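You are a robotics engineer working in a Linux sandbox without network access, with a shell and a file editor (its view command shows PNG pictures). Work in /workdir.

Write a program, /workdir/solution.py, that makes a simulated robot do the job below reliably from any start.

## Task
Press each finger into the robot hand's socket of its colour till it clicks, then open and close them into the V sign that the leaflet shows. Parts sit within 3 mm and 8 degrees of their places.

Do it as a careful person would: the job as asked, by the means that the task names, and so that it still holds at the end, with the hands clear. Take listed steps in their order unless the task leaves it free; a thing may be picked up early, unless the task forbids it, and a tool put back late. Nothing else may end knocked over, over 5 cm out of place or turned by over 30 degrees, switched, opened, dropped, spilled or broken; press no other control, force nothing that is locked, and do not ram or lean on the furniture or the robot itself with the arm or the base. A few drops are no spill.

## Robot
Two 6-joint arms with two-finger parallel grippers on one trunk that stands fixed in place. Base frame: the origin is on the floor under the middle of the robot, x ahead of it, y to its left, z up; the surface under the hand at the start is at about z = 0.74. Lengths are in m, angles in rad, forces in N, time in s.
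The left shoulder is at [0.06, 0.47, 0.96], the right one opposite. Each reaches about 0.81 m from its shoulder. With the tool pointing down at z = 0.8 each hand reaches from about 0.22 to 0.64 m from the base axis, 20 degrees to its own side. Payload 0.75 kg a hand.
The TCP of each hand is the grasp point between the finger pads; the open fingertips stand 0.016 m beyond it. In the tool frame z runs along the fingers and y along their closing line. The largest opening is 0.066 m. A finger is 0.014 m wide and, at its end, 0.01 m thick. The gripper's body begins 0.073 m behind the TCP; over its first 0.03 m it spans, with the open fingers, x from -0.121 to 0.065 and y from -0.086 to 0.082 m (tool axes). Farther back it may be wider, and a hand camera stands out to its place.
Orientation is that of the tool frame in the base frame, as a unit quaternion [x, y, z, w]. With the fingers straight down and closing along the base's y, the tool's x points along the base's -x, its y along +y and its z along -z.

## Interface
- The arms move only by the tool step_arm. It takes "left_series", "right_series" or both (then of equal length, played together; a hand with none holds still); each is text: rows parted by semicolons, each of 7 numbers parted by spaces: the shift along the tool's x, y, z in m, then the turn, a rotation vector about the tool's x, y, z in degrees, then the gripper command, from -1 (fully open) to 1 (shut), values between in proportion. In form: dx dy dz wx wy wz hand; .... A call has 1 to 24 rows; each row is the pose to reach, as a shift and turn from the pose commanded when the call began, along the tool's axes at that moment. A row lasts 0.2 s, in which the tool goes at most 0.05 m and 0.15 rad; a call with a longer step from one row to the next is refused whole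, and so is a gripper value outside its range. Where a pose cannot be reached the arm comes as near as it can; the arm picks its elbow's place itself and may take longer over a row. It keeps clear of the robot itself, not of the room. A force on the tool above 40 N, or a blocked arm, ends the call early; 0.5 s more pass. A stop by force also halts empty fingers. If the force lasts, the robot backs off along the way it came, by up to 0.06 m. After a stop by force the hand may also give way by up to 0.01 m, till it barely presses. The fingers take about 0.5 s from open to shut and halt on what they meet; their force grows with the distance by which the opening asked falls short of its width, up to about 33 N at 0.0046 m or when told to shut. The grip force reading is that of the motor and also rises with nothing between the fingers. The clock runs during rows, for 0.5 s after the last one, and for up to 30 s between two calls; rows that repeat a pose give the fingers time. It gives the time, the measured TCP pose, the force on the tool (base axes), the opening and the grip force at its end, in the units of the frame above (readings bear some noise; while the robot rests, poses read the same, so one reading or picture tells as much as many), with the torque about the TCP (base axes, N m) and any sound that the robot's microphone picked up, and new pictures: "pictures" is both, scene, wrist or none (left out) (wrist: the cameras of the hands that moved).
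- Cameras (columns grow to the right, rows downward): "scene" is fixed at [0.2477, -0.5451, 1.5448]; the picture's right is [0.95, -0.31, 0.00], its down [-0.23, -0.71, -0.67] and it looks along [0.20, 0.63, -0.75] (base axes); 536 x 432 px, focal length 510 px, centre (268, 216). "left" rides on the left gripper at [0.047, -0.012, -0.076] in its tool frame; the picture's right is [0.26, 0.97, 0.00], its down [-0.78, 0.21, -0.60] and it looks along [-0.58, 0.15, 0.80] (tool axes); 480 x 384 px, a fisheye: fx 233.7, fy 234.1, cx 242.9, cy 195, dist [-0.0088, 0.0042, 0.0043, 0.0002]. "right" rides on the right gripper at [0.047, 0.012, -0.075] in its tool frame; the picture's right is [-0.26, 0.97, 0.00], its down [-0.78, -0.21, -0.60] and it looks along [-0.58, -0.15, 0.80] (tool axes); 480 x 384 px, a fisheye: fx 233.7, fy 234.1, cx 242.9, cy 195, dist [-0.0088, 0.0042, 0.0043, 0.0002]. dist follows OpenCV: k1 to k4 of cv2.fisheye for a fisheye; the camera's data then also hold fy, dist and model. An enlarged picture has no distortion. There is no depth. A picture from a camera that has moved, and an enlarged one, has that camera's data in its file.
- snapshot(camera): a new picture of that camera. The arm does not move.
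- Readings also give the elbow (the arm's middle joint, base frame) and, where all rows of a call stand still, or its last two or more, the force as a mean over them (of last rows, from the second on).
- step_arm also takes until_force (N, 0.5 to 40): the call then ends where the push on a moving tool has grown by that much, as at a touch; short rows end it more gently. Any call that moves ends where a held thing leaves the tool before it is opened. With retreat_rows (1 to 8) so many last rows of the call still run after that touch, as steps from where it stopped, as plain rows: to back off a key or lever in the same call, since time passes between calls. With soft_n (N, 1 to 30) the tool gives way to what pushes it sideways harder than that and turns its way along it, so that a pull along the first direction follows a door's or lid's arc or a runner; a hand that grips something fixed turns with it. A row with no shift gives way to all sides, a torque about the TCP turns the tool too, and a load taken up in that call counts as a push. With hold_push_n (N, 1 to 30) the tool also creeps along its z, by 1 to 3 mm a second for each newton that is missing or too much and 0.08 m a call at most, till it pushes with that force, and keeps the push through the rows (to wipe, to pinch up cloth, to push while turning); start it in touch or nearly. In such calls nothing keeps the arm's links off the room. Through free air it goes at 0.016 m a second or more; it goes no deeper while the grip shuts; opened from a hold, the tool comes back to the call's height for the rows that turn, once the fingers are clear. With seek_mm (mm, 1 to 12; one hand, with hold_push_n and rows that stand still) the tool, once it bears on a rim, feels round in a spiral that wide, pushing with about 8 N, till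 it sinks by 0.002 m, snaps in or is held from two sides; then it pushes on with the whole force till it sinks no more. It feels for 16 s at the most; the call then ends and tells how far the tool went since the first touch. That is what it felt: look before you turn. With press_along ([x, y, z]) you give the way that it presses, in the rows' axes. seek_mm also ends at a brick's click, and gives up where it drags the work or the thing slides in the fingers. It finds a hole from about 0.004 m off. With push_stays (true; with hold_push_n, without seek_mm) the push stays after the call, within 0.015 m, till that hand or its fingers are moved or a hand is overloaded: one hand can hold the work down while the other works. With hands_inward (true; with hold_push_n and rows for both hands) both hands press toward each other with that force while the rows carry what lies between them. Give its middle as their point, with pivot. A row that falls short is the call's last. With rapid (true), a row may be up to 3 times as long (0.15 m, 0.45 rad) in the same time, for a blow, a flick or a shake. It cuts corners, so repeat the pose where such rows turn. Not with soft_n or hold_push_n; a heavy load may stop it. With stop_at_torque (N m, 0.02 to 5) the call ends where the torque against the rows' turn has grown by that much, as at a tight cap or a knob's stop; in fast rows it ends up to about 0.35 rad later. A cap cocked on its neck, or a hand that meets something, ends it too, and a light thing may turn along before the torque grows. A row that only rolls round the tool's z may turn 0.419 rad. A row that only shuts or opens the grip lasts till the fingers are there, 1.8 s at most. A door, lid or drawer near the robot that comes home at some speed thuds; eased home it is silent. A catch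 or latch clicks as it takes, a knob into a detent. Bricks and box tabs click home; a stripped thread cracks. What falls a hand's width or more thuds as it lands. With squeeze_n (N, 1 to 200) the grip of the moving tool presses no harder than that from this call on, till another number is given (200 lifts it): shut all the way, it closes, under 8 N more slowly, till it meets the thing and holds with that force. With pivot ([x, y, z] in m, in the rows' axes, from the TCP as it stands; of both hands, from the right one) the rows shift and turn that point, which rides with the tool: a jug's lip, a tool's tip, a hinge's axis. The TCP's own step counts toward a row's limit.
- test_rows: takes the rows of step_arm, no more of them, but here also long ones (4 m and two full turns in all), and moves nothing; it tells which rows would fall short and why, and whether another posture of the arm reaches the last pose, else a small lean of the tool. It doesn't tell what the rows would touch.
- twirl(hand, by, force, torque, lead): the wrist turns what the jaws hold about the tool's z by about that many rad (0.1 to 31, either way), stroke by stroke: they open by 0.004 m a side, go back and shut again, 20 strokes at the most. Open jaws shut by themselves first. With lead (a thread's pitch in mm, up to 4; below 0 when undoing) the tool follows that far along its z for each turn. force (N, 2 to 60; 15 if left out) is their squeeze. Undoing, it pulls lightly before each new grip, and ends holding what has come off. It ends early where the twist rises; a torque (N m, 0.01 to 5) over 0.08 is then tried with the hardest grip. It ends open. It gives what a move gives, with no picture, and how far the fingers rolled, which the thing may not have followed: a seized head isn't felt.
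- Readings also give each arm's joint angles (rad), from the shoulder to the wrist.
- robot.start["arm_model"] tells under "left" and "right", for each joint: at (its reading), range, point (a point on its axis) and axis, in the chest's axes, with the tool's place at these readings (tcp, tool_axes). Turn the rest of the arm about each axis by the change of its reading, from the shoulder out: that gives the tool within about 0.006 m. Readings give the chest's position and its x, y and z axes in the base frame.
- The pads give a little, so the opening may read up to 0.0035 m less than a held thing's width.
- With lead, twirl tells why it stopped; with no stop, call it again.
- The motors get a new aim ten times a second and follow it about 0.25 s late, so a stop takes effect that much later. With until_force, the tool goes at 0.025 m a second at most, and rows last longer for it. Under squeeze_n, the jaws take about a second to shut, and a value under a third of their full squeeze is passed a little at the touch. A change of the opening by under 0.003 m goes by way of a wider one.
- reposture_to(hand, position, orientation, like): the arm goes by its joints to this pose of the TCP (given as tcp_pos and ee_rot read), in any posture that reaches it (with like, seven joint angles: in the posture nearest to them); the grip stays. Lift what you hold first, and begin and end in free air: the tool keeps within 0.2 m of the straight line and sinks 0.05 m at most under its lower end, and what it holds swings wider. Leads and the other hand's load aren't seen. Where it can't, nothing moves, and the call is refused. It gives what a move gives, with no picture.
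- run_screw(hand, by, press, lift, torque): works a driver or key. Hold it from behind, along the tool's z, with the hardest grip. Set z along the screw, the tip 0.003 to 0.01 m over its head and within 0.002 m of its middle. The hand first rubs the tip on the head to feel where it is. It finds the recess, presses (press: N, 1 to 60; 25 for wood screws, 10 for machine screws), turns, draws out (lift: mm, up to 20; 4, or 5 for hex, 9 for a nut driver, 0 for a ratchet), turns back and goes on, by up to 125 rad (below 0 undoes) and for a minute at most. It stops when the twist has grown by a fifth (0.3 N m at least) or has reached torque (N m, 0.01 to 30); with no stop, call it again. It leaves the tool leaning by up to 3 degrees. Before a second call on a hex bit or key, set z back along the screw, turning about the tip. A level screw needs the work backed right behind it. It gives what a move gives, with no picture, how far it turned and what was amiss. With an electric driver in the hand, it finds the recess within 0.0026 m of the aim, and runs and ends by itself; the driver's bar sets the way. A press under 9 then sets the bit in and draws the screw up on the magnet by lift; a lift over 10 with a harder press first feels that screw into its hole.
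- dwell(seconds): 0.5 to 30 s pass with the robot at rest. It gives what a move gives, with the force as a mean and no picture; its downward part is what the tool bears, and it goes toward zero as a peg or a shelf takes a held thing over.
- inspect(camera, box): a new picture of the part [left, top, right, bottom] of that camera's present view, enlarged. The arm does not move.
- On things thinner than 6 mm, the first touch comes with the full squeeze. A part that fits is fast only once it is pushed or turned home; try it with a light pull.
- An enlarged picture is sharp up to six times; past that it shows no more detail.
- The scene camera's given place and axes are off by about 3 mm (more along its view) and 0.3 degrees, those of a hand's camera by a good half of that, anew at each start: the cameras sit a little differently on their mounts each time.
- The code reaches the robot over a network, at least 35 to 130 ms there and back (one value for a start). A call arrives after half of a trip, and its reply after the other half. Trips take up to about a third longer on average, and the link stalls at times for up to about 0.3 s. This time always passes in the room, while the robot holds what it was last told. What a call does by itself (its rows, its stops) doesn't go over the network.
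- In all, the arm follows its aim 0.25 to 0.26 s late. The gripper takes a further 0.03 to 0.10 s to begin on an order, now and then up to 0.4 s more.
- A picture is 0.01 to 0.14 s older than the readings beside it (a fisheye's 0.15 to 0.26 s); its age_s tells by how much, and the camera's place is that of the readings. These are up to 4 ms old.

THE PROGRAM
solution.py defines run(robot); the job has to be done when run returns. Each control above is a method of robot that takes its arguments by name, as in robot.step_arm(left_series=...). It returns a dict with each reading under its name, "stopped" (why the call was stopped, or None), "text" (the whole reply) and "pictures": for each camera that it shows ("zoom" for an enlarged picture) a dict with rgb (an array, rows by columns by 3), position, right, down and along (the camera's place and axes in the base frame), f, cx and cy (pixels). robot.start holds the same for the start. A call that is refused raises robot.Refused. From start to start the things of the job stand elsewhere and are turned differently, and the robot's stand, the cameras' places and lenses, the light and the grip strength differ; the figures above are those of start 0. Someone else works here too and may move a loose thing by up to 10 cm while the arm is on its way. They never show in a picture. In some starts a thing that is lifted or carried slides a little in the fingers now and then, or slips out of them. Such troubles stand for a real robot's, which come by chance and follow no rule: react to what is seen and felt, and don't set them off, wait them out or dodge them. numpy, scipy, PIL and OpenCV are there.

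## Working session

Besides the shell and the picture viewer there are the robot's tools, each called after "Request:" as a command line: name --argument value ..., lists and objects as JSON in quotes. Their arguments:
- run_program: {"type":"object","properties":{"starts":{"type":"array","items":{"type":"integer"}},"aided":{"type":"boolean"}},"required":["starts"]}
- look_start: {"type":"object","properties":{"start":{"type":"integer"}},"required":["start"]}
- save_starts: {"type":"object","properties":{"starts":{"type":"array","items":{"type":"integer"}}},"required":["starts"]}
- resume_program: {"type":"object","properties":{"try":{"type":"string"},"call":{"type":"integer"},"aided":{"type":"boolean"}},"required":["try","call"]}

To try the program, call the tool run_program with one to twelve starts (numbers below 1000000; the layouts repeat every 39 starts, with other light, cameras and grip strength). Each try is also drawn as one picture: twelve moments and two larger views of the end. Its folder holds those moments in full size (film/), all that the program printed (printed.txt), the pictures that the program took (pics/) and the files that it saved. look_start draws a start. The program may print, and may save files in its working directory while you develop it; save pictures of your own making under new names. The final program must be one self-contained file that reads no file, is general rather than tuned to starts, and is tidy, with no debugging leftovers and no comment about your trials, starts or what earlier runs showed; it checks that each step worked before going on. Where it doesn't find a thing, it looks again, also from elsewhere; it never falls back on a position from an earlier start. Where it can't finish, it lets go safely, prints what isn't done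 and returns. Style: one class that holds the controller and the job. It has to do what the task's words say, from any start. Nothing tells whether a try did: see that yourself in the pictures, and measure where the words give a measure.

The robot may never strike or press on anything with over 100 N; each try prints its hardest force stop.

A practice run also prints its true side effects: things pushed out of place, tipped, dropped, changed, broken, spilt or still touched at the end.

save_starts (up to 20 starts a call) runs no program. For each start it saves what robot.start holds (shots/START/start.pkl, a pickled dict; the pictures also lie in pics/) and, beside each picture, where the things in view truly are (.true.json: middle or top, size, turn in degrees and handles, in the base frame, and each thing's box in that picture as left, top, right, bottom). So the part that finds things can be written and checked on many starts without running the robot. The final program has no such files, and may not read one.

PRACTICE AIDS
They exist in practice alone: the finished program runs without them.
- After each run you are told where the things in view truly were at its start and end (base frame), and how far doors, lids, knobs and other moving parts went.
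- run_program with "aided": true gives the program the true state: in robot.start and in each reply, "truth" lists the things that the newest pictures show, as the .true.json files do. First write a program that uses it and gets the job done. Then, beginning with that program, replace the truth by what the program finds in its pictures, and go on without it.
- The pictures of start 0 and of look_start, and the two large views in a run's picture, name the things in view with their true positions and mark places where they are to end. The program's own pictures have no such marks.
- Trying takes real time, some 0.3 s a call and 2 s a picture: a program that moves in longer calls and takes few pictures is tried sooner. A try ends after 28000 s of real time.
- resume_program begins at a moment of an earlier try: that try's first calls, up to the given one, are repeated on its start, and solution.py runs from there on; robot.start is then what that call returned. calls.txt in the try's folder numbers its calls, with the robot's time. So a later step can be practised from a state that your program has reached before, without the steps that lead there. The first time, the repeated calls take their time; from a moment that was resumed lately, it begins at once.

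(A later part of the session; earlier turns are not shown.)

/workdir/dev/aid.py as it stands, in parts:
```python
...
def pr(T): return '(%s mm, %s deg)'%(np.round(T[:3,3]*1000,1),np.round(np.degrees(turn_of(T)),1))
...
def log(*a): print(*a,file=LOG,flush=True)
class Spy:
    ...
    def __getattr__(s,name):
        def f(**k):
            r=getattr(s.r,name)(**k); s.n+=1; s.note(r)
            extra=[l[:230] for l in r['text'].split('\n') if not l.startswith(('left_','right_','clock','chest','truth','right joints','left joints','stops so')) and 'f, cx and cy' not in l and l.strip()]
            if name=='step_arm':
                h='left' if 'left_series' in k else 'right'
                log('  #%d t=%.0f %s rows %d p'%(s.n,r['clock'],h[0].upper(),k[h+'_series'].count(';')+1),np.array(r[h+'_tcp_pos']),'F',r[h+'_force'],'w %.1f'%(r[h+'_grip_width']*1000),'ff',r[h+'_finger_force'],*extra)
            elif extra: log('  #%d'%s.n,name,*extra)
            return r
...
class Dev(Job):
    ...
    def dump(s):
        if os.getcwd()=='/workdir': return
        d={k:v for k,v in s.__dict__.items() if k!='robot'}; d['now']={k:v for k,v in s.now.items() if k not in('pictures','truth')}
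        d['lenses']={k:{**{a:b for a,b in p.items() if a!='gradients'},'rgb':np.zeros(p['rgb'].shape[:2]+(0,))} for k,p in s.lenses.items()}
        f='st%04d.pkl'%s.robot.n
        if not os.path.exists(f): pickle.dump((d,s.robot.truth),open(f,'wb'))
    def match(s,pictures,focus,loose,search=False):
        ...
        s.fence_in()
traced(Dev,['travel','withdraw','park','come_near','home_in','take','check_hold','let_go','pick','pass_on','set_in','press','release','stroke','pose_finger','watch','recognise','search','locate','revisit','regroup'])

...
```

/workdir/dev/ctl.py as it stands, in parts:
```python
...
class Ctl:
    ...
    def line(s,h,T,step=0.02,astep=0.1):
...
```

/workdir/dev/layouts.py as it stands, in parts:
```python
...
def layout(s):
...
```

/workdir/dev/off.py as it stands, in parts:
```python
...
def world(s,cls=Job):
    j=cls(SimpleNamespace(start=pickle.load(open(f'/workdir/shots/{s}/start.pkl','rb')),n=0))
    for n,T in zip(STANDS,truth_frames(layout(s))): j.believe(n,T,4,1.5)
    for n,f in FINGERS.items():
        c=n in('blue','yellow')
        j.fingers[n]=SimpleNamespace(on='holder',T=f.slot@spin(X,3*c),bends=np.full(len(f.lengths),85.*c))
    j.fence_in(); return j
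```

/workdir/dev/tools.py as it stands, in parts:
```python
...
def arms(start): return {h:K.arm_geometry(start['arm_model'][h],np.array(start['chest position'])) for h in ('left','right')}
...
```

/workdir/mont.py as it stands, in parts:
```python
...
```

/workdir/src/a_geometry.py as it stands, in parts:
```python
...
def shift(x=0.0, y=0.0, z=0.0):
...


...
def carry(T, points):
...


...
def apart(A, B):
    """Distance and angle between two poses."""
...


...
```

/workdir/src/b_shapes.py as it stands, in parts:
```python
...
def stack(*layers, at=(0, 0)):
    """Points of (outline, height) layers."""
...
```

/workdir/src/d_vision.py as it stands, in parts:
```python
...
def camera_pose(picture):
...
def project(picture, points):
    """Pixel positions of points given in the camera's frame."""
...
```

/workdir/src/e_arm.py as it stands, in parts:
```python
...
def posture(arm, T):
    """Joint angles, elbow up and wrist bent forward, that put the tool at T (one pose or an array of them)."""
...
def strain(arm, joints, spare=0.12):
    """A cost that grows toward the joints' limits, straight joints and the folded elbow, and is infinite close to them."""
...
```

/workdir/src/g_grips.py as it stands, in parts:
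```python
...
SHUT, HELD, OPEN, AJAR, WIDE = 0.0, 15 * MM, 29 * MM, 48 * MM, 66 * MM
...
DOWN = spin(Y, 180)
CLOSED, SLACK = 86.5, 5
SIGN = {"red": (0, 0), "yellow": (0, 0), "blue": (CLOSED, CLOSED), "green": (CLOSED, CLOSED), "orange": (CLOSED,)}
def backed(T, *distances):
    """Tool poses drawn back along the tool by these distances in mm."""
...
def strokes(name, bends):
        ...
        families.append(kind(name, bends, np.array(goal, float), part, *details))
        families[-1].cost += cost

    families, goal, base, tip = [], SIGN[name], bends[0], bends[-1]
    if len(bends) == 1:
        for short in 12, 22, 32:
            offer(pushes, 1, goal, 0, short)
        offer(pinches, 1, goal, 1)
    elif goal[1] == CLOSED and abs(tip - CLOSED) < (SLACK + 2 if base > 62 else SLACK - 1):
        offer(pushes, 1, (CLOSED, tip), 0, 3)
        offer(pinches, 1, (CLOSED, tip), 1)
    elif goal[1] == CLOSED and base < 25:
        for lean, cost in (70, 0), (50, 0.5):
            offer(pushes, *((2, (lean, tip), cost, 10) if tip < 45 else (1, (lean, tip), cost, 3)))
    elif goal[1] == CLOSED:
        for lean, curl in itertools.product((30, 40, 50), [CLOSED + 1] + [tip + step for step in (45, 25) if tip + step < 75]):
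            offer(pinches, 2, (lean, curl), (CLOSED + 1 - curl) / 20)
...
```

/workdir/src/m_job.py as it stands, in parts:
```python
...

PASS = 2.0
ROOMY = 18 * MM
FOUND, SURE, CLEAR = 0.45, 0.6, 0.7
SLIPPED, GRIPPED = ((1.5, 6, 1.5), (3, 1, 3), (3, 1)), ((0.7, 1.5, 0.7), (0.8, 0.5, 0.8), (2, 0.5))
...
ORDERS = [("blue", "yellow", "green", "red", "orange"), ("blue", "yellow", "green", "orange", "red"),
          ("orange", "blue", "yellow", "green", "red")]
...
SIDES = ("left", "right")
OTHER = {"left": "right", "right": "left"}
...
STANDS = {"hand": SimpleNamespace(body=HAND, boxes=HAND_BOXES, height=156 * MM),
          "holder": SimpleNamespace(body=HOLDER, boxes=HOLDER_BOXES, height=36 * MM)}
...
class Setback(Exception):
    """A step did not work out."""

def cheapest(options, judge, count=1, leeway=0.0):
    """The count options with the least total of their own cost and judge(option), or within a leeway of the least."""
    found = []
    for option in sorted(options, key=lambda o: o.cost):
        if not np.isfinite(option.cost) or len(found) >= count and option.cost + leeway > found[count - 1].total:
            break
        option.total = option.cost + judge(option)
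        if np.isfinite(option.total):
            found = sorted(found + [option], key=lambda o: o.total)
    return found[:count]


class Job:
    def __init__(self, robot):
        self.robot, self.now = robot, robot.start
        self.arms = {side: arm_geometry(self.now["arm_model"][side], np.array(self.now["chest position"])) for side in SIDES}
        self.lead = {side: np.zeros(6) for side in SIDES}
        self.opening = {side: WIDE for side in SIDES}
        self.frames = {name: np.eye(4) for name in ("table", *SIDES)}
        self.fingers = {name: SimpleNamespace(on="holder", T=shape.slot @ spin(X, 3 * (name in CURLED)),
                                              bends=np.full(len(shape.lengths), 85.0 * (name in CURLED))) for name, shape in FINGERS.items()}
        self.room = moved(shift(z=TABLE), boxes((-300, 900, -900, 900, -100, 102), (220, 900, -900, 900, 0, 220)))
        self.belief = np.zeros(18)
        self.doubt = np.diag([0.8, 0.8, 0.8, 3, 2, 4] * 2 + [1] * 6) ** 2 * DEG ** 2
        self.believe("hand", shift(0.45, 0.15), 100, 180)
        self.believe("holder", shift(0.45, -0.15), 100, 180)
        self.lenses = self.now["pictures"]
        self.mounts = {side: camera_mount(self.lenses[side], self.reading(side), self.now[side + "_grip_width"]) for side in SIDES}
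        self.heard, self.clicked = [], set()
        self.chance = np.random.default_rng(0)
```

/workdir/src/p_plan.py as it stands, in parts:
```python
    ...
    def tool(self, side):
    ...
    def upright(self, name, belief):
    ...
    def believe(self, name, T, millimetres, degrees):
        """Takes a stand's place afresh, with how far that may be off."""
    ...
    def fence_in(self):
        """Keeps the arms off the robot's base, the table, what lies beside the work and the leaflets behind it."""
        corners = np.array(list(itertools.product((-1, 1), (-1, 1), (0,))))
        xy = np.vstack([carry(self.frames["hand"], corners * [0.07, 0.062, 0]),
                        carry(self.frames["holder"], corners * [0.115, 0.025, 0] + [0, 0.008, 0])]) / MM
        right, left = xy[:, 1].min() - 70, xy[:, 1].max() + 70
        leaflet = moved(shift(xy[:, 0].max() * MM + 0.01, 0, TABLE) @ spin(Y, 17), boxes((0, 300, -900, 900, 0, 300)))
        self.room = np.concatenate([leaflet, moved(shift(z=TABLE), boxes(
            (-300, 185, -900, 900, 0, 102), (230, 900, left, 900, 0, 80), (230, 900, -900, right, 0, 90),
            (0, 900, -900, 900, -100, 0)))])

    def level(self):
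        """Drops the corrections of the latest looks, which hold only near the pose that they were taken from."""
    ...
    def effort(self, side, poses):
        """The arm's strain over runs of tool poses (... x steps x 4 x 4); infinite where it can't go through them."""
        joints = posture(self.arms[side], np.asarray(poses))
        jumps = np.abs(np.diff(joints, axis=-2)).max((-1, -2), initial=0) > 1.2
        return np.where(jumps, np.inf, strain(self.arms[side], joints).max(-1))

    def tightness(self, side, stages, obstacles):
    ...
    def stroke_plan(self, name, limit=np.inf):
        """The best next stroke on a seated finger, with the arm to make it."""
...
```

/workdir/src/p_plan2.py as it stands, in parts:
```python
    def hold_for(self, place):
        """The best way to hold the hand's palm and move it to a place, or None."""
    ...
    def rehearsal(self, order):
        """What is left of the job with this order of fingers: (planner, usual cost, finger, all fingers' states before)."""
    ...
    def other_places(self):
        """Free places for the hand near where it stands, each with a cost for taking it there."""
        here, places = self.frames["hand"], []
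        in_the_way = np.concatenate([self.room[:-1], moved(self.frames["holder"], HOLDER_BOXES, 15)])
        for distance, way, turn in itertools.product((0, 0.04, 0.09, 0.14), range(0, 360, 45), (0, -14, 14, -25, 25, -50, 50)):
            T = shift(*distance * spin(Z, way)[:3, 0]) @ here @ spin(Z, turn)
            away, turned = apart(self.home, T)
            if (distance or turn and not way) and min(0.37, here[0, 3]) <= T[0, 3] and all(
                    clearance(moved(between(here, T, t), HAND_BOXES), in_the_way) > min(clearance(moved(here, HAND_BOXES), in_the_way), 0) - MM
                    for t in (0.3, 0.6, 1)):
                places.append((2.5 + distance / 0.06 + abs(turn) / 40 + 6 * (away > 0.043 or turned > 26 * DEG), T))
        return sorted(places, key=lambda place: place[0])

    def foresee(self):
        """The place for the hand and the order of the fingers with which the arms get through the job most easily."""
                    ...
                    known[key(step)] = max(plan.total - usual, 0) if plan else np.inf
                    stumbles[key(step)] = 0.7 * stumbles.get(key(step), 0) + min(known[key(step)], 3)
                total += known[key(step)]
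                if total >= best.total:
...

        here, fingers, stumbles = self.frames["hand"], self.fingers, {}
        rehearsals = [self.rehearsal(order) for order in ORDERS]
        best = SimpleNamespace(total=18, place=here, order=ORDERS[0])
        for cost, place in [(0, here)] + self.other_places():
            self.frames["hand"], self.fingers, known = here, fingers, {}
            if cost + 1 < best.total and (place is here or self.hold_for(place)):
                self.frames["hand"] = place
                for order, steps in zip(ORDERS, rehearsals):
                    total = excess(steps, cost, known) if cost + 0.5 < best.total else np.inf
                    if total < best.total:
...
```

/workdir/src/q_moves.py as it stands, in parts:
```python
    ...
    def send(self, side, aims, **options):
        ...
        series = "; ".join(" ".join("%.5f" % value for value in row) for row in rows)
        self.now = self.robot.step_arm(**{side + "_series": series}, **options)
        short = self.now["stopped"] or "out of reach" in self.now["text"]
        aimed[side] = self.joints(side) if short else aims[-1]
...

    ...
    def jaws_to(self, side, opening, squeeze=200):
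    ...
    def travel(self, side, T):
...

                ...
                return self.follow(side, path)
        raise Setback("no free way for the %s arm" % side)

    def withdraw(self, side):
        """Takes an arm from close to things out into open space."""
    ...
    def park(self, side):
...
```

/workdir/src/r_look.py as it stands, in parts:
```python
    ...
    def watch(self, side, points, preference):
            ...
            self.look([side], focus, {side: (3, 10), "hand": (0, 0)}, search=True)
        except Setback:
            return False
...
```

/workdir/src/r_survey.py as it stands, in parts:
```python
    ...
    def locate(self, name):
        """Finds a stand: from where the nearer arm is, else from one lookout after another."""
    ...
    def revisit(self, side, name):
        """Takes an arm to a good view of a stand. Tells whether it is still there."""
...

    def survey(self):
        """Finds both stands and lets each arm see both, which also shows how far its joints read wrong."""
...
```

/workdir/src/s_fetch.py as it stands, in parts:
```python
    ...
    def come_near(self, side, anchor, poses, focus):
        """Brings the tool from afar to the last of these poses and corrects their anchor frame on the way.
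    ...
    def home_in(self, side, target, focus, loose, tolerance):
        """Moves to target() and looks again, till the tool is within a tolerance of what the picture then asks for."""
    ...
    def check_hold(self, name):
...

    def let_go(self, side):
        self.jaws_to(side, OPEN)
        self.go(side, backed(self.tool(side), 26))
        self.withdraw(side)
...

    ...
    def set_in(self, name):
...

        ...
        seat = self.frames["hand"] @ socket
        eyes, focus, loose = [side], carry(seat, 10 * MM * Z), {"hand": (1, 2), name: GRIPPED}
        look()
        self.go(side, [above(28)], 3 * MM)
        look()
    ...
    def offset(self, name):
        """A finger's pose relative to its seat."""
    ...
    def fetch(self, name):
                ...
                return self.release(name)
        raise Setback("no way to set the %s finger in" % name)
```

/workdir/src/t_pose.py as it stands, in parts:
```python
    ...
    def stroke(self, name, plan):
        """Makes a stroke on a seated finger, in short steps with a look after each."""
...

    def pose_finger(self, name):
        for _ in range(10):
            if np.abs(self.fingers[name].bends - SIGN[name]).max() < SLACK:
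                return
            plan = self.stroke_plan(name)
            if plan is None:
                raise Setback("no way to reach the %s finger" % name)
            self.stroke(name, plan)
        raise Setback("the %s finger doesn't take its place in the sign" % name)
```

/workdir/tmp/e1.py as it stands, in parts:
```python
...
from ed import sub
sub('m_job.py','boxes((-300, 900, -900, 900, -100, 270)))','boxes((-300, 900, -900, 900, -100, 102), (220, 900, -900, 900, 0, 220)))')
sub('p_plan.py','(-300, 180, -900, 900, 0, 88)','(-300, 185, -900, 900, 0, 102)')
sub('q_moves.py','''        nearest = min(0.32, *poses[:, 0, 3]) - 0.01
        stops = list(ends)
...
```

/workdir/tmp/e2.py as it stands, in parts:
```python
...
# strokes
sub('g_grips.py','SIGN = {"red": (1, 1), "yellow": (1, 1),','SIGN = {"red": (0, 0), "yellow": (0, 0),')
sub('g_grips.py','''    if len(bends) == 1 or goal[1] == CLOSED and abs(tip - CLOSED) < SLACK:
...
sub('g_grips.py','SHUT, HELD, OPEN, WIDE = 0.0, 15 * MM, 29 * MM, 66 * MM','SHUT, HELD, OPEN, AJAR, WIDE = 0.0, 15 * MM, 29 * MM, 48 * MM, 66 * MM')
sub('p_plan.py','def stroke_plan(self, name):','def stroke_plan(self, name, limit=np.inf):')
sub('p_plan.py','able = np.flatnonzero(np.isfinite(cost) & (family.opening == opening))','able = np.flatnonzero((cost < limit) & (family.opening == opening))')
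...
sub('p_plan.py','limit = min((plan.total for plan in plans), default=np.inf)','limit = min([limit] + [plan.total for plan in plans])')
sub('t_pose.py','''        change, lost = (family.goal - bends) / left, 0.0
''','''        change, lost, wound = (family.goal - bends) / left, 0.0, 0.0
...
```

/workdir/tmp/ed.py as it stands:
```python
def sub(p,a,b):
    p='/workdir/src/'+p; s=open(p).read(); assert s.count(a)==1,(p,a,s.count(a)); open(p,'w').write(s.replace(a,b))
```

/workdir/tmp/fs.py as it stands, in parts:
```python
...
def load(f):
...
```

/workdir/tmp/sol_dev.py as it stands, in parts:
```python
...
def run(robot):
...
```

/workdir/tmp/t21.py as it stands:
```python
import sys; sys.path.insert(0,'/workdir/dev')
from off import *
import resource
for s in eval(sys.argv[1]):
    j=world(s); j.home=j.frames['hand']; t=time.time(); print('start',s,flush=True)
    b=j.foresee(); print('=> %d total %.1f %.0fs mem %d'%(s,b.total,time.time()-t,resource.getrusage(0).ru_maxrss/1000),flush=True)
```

```bash
cd /workdir; cat tmp/f1.txt tmp/f2.txt; cat runs/026_start*/trace.txt | grep '^  ov' | python3 -c "
import sys,re,collections,numpy as np
D=collections.defaultdict(list)
for l in sys.stdin:
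    m=re.match(r'\s+ov\d+ (\w+) (\S+) (S?) ?share ([\d.]+) n (\d+) (?:(blu|red|ora|gre|yel) ([\d.]+))?',l)
    if m and m[6]:
        k=re.sub('blue|red|orange|green|yellow','F',m[2]); k=re.sub('left|right','arm',k)
        D[k].append((float(m[4]),float(m[7])))
for k,v in D.items():
    v=np.array(v); print(k,len(v),'all',np.percentile(v[:,0],[0,1,5,25,50]).round(2),'finger',np.percentile(v[:,1],[0,1,5,25,50]).round(2))
"
```

```text
start 5
   better 11.5 ([0. 0. 0.] mm, [ 0.  0. 25.] deg) [0. 0.] blue red or 2.3 ye 3.9 ye 0.8 gr 1.2
   better 11.5 ([ 7.6 39.3  0. ] mm, [ 0.  0. 14.] deg) [-0.03  0.03] blue red or 4.7 ye 2.9
   better 7.4 ([-22.4  33.2   0. ] mm, [ 0.  0. 14.] deg) [-0.04  0.  ] blue red or 0.7 ye 2.8 gr 0.3
start 18
   better 6.8 ([40.  0.  0.] mm, [  0.   0. -14.] deg) [0.   0.04] blue red or 2.6 ye 0.6
   better 6.8 ([40.  0.  0.] mm, [  0.   0. -14.] deg) [0.   0.04] orange green or 2.6 ye 0.6 or inf or 2.6
   better 6.5 ([40.  0.  0.] mm, [  0.   0. -25.] deg) [0.   0.04] blue red or 2.6
=> 18 total 6.5 153s mem 426
start 24
   better 9.6 ([ 31.1 -25.2   0. ] mm, [0. 0. 0.] deg) [0.03 0.03] blue red or 3.0 ye 2.6 gr 0.4 or 0.2
   better 6.5 ([39.8  4.2  0. ] mm, [0. 0. 0.] deg) [0.   0.04] blue red or 1.8 ye 1.1 or 0.2
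   better 4.1 ([39.8  4.2  0. ] mm, [ 0.  0. 14.] deg) [0.   0.04] blue red ye 0.4
=> 24 total 4.1 204s mem 444
start 38
holder+F 169 all [0.71 0.71 0.79 0.86 0.89] finger [0.74 0.75 0.76 0.82 0.86]
F 114 all [0.54 0.59 0.64 0.73 0.78] finger [0.56 0.6  0.65 0.73 0.78]
hand+F 916 all [0.41 0.52 0.6  0.67 0.7 ] finger [0.12 0.33 0.52 0.67 0.75]
hand+F+arm 478 all [0.52 0.53 0.57 0.65 0.68] finger [0.5  0.54 0.61 0.7  0.74]
arm+F 140 all [0.5  0.56 0.6  0.66 0.72] finger [0.52 0.58 0.61 0.67 0.73]
```

```bash
cd /workdir; export OMP_NUM_THREADS=1 OPENBLAS_NUM_THREADS=1; pkill -f t21.py; cat > tmp/t22.py <<'E'
import sys; sys.path.insert(0,'/workdir/dev')
from off import *
import cProfile,pstats
def go():
  for s in eval(sys.argv[1]):
    j=world(s); j.home=j.frames['hand']; out=[]; f0=j.fingers
    t=time.time(); P=j.other_places(); t1=time.time(); h=j.hold_for(P[0][1]); out.append('places %d %.1fs hold %s %.1fs'%(len(P),t1-t,h and '%.1f'%h.total,time.time()-t1))
    for planner,usual,name,j.fingers in j.rehearsal(ORDERS[0]):
        t=time.time(); p=planner(name,usual+4); out.append('%s %s %.1fs'%(name[:2],p and '%.1f'%p.total,time.time()-t))
    print(s,' | '.join(out),flush=True)
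cProfile.run('go()','tmp/prof'); pstats.Stats('tmp/prof').sort_stats('cumtime').print_stats(22)
E
timeout 550 python3 tmp/t22.py "[5,38,13]" | cut -c1-260
```

```text
5 places 34 0.3s hold 0.4 0.3s | bl 5.1 2.2s | ye 6.0 1.9s | gr 6.1 4.7s | re 10.1 8.4s | or None 1.9s | ye 4.2 0.2s | ye None 0.8s | ye 3.1 1.4s | gr 1.8 3.8s | gr 3.6 0.3s | gr 2.0 1.4s | or None 3.2s
38 places 31 0.4s hold 2.2 0.2s | bl 4.0 0.9s | ye 8.5 3.2s | gr 5.1 1.3s | re 7.0 2.6s | or None 1.5s | ye None 0.1s | ye None 0.4s | ye None 0.6s | gr 2.7 1.4s | gr 11.3 0.4s | gr 2.5 0.8s | or 5.9 1.4s
13 places 29 0.3s hold 0.9 0.2s | bl 3.4 0.7s | ye 5.3 0.9s | gr 5.2 1.9s | re 6.1 2.7s | or None 1.5s | ye 5.8 0.2s | ye 6.3 0.4s | ye 3.2 0.8s | gr 2.0 1.6s | gr 3.6 0.4s | gr 1.9 1.0s | or None 1.3s
Mon Dec 21 16:00:12 2026    tmp/prof

         11090854 function calls (11090732 primitive calls) in 63.371 seconds

   Ordered by: cumulative time
   List reduced from 464 to 22 due to restriction <22>

   ncalls  tottime  percall  cumtime  percall filename:lineno(function)
        1    0.000    0.000   63.375   63.375 {built-in method builtins.exec}
        1    0.033    0.033   63.372   63.372 /workdir/tmp/t22.py:4(go)
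       15    0.104    0.007   36.518    2.435 SOL:1059(route)
4833/4775    0.269    0.000   34.921    0.007 SOL:855(cheapest)
       21    0.670    0.032   21.878    1.042 SOL:1091(stroke_plan)
    60706   13.168    0.000   21.011    0.000 SOL:575(clearance)
    21838    0.392    0.000   16.188    0.001 SOL:973(effort)
     1056    0.166    0.000   15.506    0.015 SOL:1016(rate)
    37945    9.496    0.000   13.848    0.000 SOL:499(posture)
     6376    0.113    0.000   13.753    0.002 SOL:979(tightness)
    31065    0.399    0.000    9.413    0.000 SOL:693(squeeze_between)
     4451    0.032    0.000    9.215    0.002 SOL:1021(<lambda>)
     1008    0.032    0.000    9.113    0.009 SOL:1031(places)
    25287    0.045    0.000    8.503    0.000 SOL:1085(<lambda>)
     5778    0.024    0.000    8.464    0.001 SOL:1061(judge)
     3585    0.198    0.000    8.338    0.002 SOL:1098(judge)
       30    0.011    0.000    8.129    0.271 SOL:1023(picks)
       58    0.201    0.003    7.484    0.129 SOL:1043(meeting)
   624825    7.382    0.000    7.382    0.000 {method 'reduce' of 'numpy.ufunc' objects}
     1151    0.071    0.000    6.840    0.006 {built-in method builtins.sum}
      174    0.331    0.002    6.100    0.035 SOL:1054(<genexpr>)
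      564    3.114    0.006    3.588    0.006 SOL:594(unpierced)
```

```bash
cd /workdir; export OMP_NUM_THREADS=1 OPENBLAS_NUM_THREADS=1; python3 - <<'E'
import sys; sys.path.insert(0,'/workdir/tmp')
from ed import sub
sub('p_plan2.py','''        best = SimpleNamespace(total=18, place=here, order=ORDERS[0])
''','''        best = SimpleNamespace(total=HOPELESS, place=here, order=ORDERS[0])
''')
sub('p_plan2.py','''            if cost + 1 < best.total and (place is here or self.hold_for(place)):
''','''            if cost + 3.5 < best.total and (place is here or self.hold_for(place)):
''')
sub('p_plan2.py','if cost + 0.5 < best.total else','if cost + 1.5 < best.total else')
sub('m_job.py','PASS = 2.0\n','PASS, HOPELESS = 2.0, 24.0\n')
E
(timeout 3400 python3 tmp/t21.py "[13,12,17,30,32,10,15,0,1,2,3,4,6,7,8,9,11,14]" > tmp/f1.txt 2>&1 &) ; (timeout 3400 python3 tmp/t21.py "[38,16,19,20,21,22,23,25,26,27,28,29,31,33,34,35,36,37]" > tmp/f2.txt 2>&1 &); sleep 570; cat tmp/f1.txt tmp/f2.txt
```

```text
start 13
   better 13.4 ([0. 0. 0.] mm, [  0.   0. -25.] deg) [0. 0.] orange green or inf or inf or 6.9 or 2.7 ye 0.3 gr 0.3
   better 13.0 ([-38.   12.4   0. ] mm, [  0.   0. -14.] deg) [-0.04  0.  ] orange green or inf or inf or 2.6 or 6.3 ye 0.4 gr 0.3
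   better 6.0 ([-38.   12.4   0. ] mm, [  0.   0. -25.] deg) [-0.04  0.  ] blue red or 2.2
=> 13 total 6.0 267s mem 555
start 12
   better 3.0 ([-0.  0.  0.] mm, [  0.   0. -14.] deg) [0. 0.] blue red 
=> 12 total 3.0 21s mem 555
start 17
start 38
=> 38 total 24.0 496s mem 544
start 16
   better 7.2 ([0. 0. 0.] mm, [0. 0. 0.] deg) [0. 0.] blue red or 1.5 ye 0.8 ye 3.5 gr 1.1 or 0.2
```

```bash
cd /workdir; ls shots/38/pics; python3 - <<'E'
import sys; sys.path.insert(0,'dev')
from layouts import layout
import cv2,numpy as np,glob
for s in (38,15):
    for n,t in layout(s).items():
        if 'finger' not in n and 'thumb' not in n or 'holder' in n: print(s,n,t.get('centre'),t.get('size'),t.get('yaw'))
rows=[]
for s in (38,15):
    ims=[cv2.imread(glob.glob(f'shots/{s}/pics/*{c}.png')[0]) for c in ('scene','left','right')]
    rows.append(np.hstack([cv2.resize(i,(480,384)) for i in ims]))
cv2.imwrite('tmp/v.png',np.vstack(rows))
E
```

```text
000_left.json
000_left.png
000_left.true.json
000_right.json
000_right.png
000_right.true.json
000_scene.json
000_scene.png
000_scene.true.json
38 printed robot hand [0.568, -0.089, 0.818] [0.152, 0.136, 0.156] 89.0
38 finger holder [0.355, -0.149, 0.758] [0.23, 0.05, 0.036] -80.0
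15 printed robot hand [0.562, 0.018, 0.818] [0.152, 0.136, 0.156] 80.0
15 finger holder [0.34, -0.184, 0.758] [0.23, 0.05, 0.036] -90.0
```

View /workdir/tmp/v.png

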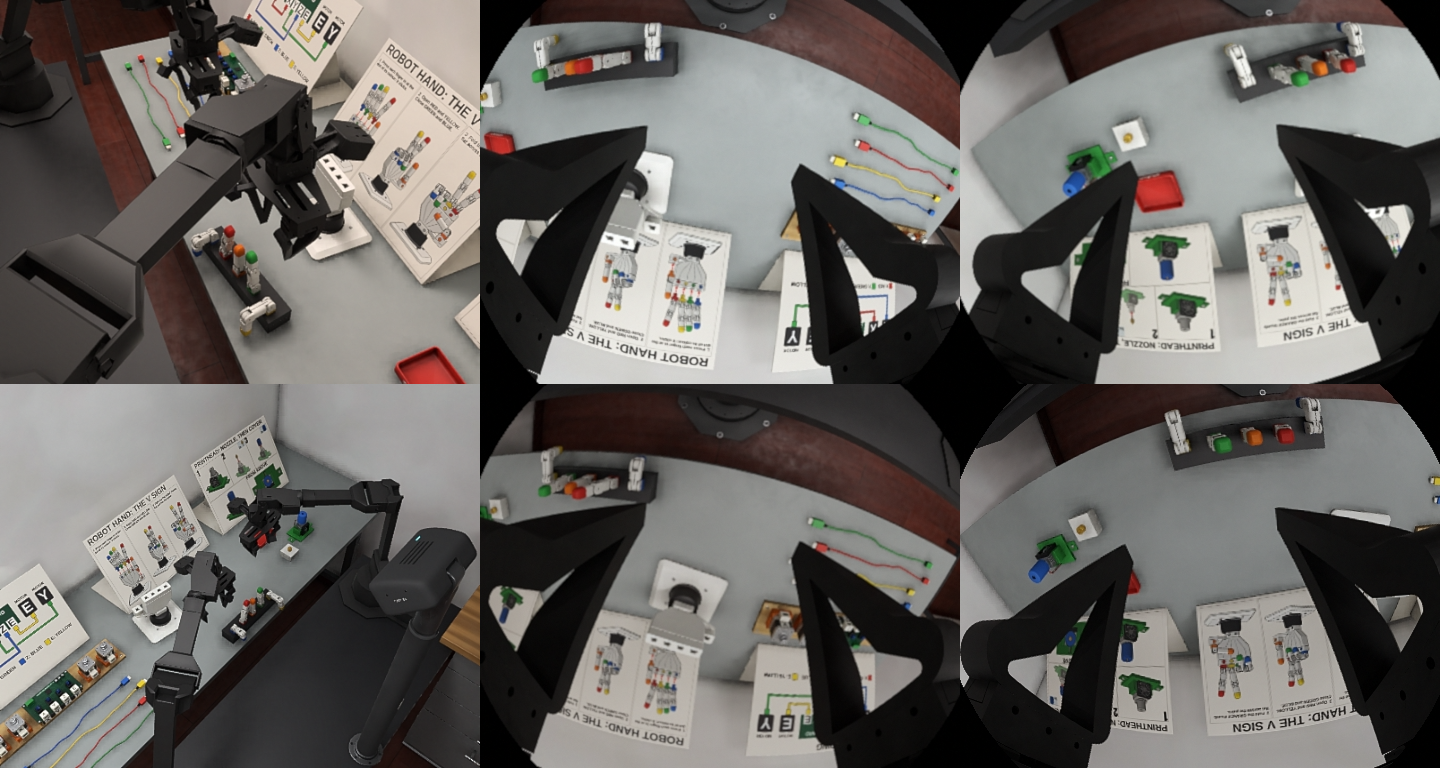

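```bash
cd /workdir; export OMP_NUM_THREADS=1 OPENBLAS_NUM_THREADS=1; cat > tmp/t23.py <<'E'
import sys; sys.path.insert(0,'/workdir/dev')
from off import *
ims=[]
for s in (38,15,4,14,18,32,10,29):
    st=pickle.load(open(f'/workdir/shots/{s}/start.pkl','rb')); p=st['pictures']['left']
    xs=np.arange(0.75,0.2,-0.002); ys=np.arange(0.4,-0.3,-0.002)
    P=np.stack(np.broadcast_arrays(xs[:,None],ys[None],0.745),-1)
    px=project(p,carry(inv(camera_pose(p)),P)).astype(np.float32)
    im=cv2.remap(p['rgb'],px[...,0],px[...,1],cv2.INTER_LINEAR)
    for y in (0.2,0.1,0): cv2.line(im,(int((0.4-y)/0.002),0),(int((0.4-y)/0.002),300),(255,0,255),1)
    cv2.putText(im,str(s),(5,20),0,0.7,(255,255,0),2); ims.append(im)
cv2.imwrite('tmp/v.png',np.vstack([np.hstack(ims[:4]),np.hstack(ims[4:])])[...,::-1])
E
python3 tmp/t23.py; cat tmp/f1.txt tmp/f2.txt | tail -n +8
```

```text
=> 12 total 3.0 21s mem 555
start 17
start 38
=> 38 total 24.0 496s mem 544
start 16
   better 7.2 ([0. 0. 0.] mm, [0. 0. 0.] deg) [0. 0.] blue red or 1.5 ye 0.8 ye 3.5 gr 1.1 or 0.2
```

View /workdir/tmp/v.png

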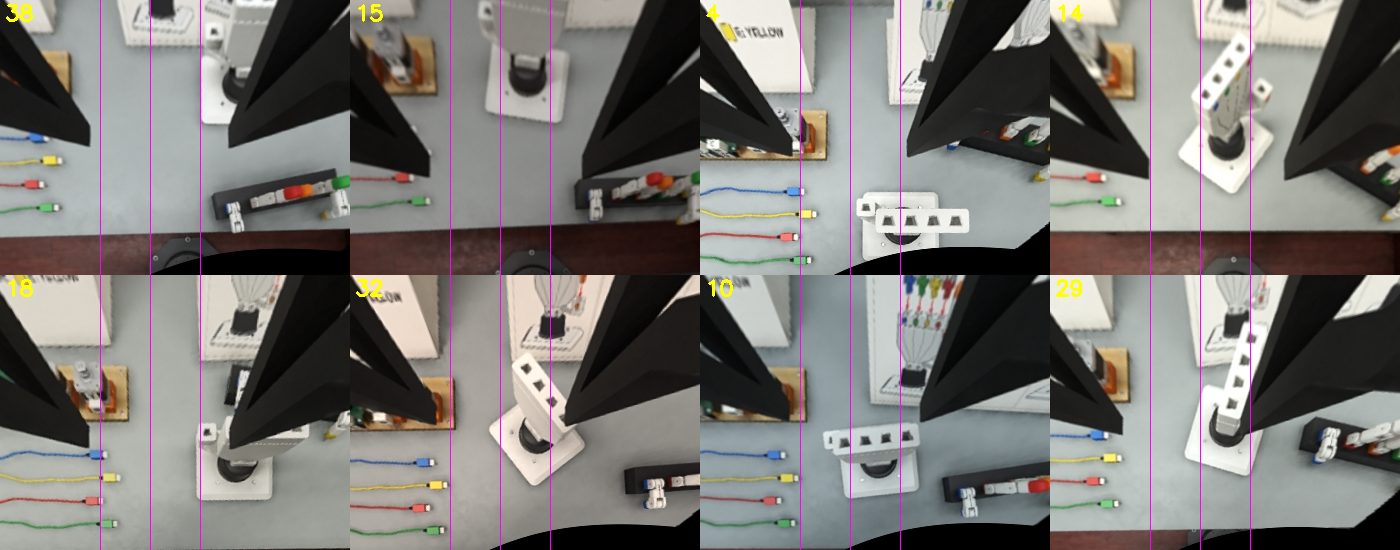

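```bash
cd /workdir; export OMP_NUM_THREADS=1 OPENBLAS_NUM_THREADS=1; cat > tmp/e3.py <<'E'
import sys; sys.path.insert(0,'/workdir/tmp')
from ed import sub
sub('p_plan.py','''        xy = np.vstack([carry(self.frames["hand"], corners * [0.07, 0.062, 0]),
                        carry(self.frames["holder"], corners * [0.115, 0.025, 0] + [0, 0.008, 0])]) / MM
        right, left = xy[:, 1].min() - 70, xy[:, 1].max() + 70
''','''        self.ground += [carry(self.frames["hand"], corners * [0.07, 0.062, 0]),
                        carry(self.frames["holder"], corners * [0.115, 0.025, 0] + [0, 0.008, 0])]
        xy = np.vstack(self.ground) / MM
        right, left = xy[:, 1].min() - 70, max(xy[:, 1].max() + 70, 130)
''')
sub('m_job.py','''        self.heard, self.clicked = [], set()
''','''        self.heard, self.clicked, self.ground, self.shunned = [], set(), [], []
        self.way_home, self.busy = np.eye(4), SIDES[0]
''')
sub('p_plan2.py','away, turned = apart(self.home, T)','away, turned = apart(here @ self.way_home, T)')
sub('p_plan2.py','(0, 0.04, 0.09, 0.14)','(0, 0.04, 0.09, 0.14, 0.19)')
sub('p_plan.py','''        """The arm's strain over runs of tool poses (... x steps x 4 x 4); infinite where it can't go through them."""
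        joints = posture(self.arms[side], np.asarray(poses))
        jumps = np.abs(np.diff(joints, axis=-2)).max((-1, -2), initial=0) > 1.2
        return np.where(jumps, np.inf, strain(self.arms[side], joints).max(-1))
''','''        """The arm's strain over runs of tool poses (... x steps x 4 x 4), and more near postures that brought trouble."""
        joints = posture(self.arms[side], np.asarray(poses))
        jumps = np.abs(np.diff(joints, axis=-2)).max((-1, -2), initial=0) > 1.2
        cost = strain(self.arms[side], joints) + sum(
            3 * np.exp(-((joints - shunned) ** 2).sum(-1) / 0.35 ** 2) for arm, shunned in self.shunned if arm == side)
        return np.where(jumps, np.inf, cost.max(-1))
''')
sub('q_moves.py','''        self.now = self.robot.step_arm(**{side + "_series": series}, **options)
''','''        self.now, self.busy = self.robot.step_arm(**{side + "_series": series}, **options), side
''')
sub('q_moves.py','''        raise Setback("no free way for the %s arm" % side)
''','''        self.shunned.append((side, ends[1]))
        raise Setback("no free way for the %s arm" % side)
''')
sub('s_fetch.py','''        raise Setback("no way to set the %s finger in" % name)''','''        raise NoWay("no way to set the %s finger in" % name)''')
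sub('s_fetch.py','''        eyes, focus, loose = [side], carry(seat, 10 * MM * Z), {"hand": (1, 2), name: GRIPPED}
''','''        eyes, focus, loose = [side], carry(seat, 10 * MM * Z), {"hand": (1, 2), name: GRIPPED}
        self.check_hold(name)
''')
sub('m_job.py','''def cheapest(''','''class NoWay(Setback):
    """A step can't be made with things standing as they do."""


def cheapest(''')
sub('t_pose.py','''        for _ in range(10):
            if np.abs(self.fingers[name].bends - SIGN[name]).max() < SLACK:
                return
            plan = self.stroke_plan(name)
            if plan is None:
                raise Setback("no way to reach the %s finger" % name)
            self.stroke(name, plan)
        raise Setback("the %s finger doesn't take its place in the sign" % name)
''','''        for _ in range(10):
            plan = self.stroke_plan(name) if self.amiss(name) > SLACK else None
            if plan is None:
                break
            self.stroke(name, plan)
        if self.amiss(name) > LIMIT:
            raise NoWay("no way to bring the %s finger into the sign" % name)
''')
sub('t_pose.py','''    def pose_finger(''','''    def amiss(self, name):
        """By how many degrees a finger's worst hinge differs from the sign."""
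        return np.abs(self.fingers[name].bends - SIGN[name]).max()

    def pose_finger(''')
sub('g_grips.py','CLOSED, SLACK = 86.5, 5','CLOSED, SLACK, LIMIT = 86.5, 5, 8')
sub('g_grips.py','(SLACK + 2 if base > 62 else SLACK - 1)','(LIMIT if base > 62 else SLACK - 1)')
sub('p_plan2.py','SLACK + 2','LIMIT')
sub('r_survey.py','''    def survey(self):''','''    def find(self, name):
        """Makes sure of a stand's place, and searches for it if it has gone."""
        if not self.revisit(SIDES[int(self.frames[name][1, 3] < 0)], name):
            self.locate(name)
            self.fence_in()

    def survey(self):''')
E
python3 tmp/e3.py; cat > src/u_run.py <<'E'

    # ------------------------------------------------------------ the whole job

    def move_hand(self, place):
        """Takes the hand by its palm to another place: just above the table if it hangs from the jaws, else sliding."""
        option, here = self.hold_for(place), self.frames["hand"]
        side, grip = option.side, option.grip
        self.park(OTHER[side])
        self.jaws_to(side, AJAR)
        self.come_near(side, "hand", backed(grip.T, 40), grip.T[:3, 3])
        for back in (30, 0):
            self.home_in(side, lambda: backed(self.frames["hand"] @ grip.T, back)[0], carry(here, grip.T[:3, 3]), {"hand": (1, 2)}, 1.2 * MM)
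        self.jaws_to(side, SHUT)
        if not 21 * MM < self.now[side + "_grip_width"] < 30 * MM:
            raise Setback("the grip on the hand failed")
        here, lift = self.upright("hand", self.belief), shift(z=7 * MM * grip.hangs)
        start, end = self.tool(side), place @ inv(here) @ self.tool(side)
        self.way_home = inv(place) @ here @ self.way_home
        for T in lift @ start, lift @ end, end:
            self.go(side, [T], 4 * MM, 2 * MM)
        self.believe("hand", place, 8, 4)
        self.let_go(side, AJAR)
        self.find("hand")

    def regroup(self):
        """Frees both arms and finds out afresh where things are."""
        for side in SIDES:
            held = [name for name, f in self.fingers.items() if f.on == side]
            if held and self.now[side + "_grip_width"] < 12 * MM:
                raise Setback("the %s finger is lost" % held[0])
            if held and np.linalg.norm(self.offset(held[0])[:3, 3]) < 22 * MM:
                self.go(side, [shift(z=26 * MM) @ self.tool(side)], 6 * MM)
            if not held and self.opening[side] == SHUT and self.now[side + "_grip_width"] > 5 * MM:
                self.let_go(side, OPEN if self.now[side + "_grip_width"] < 21 * MM else AJAR)
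            self.withdraw(side)
        self.level()
        for name in STANDS:
            self.find(name)

    def work(self):
        """Does what is left of the job. A step is left out only if no place for the hand allows them all."""
        plan = self.foresee()
        log('foresee', plan.total, plan.order, pr(inv(self.frames['hand'])@plan.place))
        if plan.place is not self.frames["hand"]:
            self.move_hand(plan.place)
        steps = [(self.fetch, name) for name in plan.order] + [(self.pose_finger, name) for name in SIGN]
        for step, name in steps:
            try:
                if (name in self.clicked) == (step == self.pose_finger):
                    step(name)
            except NoWay:
                if plan.total < HOPELESS:
                    raise

    def run(self):
        for _ in range(8):
            try:
                self.regroup() if self.ground else self.survey()
                self.work()
                break
            except Setback as trouble:
                print("Setback:", trouble)
                log('SETBACK', trouble)
                self.shunned.append((self.busy, self.joints(self.busy)))
        for side in SIDES:
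            self.park(side)
E
python3 - <<'E'
import sys; sys.path.insert(0,'/workdir/tmp')
from ed import sub
sub('s_fetch.py','''    def let_go(self, side):
        self.jaws_to(side, OPEN)
''','''    def let_go(self, side, opening=OPEN):
        self.jaws_to(side, opening)
''')
sub('p_plan2.py','''        rehearsals = [self.rehearsal(order) for order in ORDERS]
        best = SimpleNamespace(total=HOPELESS, place=here, order=ORDERS[0])
''','''        orders = [sorted(order, key=lambda name: fingers[name].on not in SIDES) for order in ORDERS]
        rehearsals = [self.rehearsal(order) for order in orders]
        best = SimpleNamespace(total=HOPELESS, place=here, order=orders[0])
''')
sub('p_plan2.py','zip(ORDERS, rehearsals)','zip(orders, rehearsals)')
s=open('/workdir/dev/aid.py').read()
s=s.replace("'revisit','regroup'])","'revisit','regroup','move_hand','foresee'])")
open('/workdir/dev/aid.py','w').write(s)
E
sleep 420; cat tmp/f1.txt tmp/f2.txt | tail -n +8
```

```text
=> 12 total 3.0 21s mem 555
start 17
   better 11.8 ([-31.9 -24.1   0. ] mm, [  0.   0. -25.] deg) [-0.03 -0.03] blue red or 1.6 or 3.8 ye 0.6 re 1.8
=> 17 total 11.8 341s mem 555
start 30
   better 17.8 ([-13.   37.8   0. ] mm, [  0.   0. -14.] deg) [-0.03  0.03] blue red or 6.8 or 5.2 ye 1.1 re 0.4 gr 0.6
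   better 15.8 ([-13.   37.8   0. ] mm, [  0.   0. -14.] deg) [-0.03  0.03] blue orange or 6.8 or 5.2 ye 1.1 re 0.4 gr 0.6 or 5.3
   better 15.8 ([-13.   37.8   0. ] mm, [  0.   0. -14.] deg) [-0.03  0.03] orange green or 6.8 or 5.2 ye 1.1 re 0.4 gr 0.6 or 5.3 or 5.9 ye 1.1
   better 15.3 ([17.5 36.   0. ] mm, [  0.   0. -25.] deg) [0.   0.04] blue orange or 6.8 or 4.6 ye 0.7 or 6.1
   better 15.0 ([17.5 36.   0. ] mm, [  0.   0. -25.] deg) [0.   0.04] orange green or 6.8 or 4.6 ye 0.7 or 6.1 or 6.0 ye 0.7
   better 14.1 ([-13.   37.8   0. ] mm, [  0.   0. -25.] deg) [-0.03  0.03] blue orange or 6.2 or 4.1 ye 0.8 gr 0.2 or 5.2
   better 14.1 ([-36.   17.5   0. ] mm, [  0.   0. -25.] deg) [-0.04  0.  ] blue red or 6.9 or 2.9 ye 0.5
   better 12.4 ([-36.   17.5   0. ] mm, [  0.   0. -25.] deg) [-0.04  0.  ] blue orange or 6.9 or 2.9 ye 0.5 or 5.2
start 38
=> 38 total 24.0 496s mem 544
start 16
   better 7.2 ([0. 0. 0.] mm, [0. 0. 0.] deg) [0. 0.] blue red or 1.5 ye 0.8 ye 3.5 gr 1.1 or 0.2
   better 6.6 ([33.9 21.2  0. ] mm, [0. 0. 0.] deg) [-0.03  0.03] blue red ye 1.4 or 1.6 gr 0.2
=> 16 total 6.6 120s mem 544
start 19
   better 9.8 ([0. 0. 0.] mm, [0. 0. 0.] deg) [0. 0.] blue red bl 0.7 gr 0.8 or 3.2 ye 0.2 ye 1.4 gr 3.4
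   better 9.4 ([ 31.1 -25.2   0. ] mm, [0. 0. 0.] deg) [0.   0.04] blue red gr 2.2 or 3.0 ye 0.8
   better 8.4 ([39.8  4.2  0. ] mm, [0. 0. 0.] deg) [-0.03  0.03] blue red or 2.8 gr 2.1 gr 0.2
   better 8.1 ([39.8  4.2  0. ] mm, [  0.   0. -14.] deg) [-0.03  0.03] blue red or 2.9 gr 0.6 ye 1.1
```

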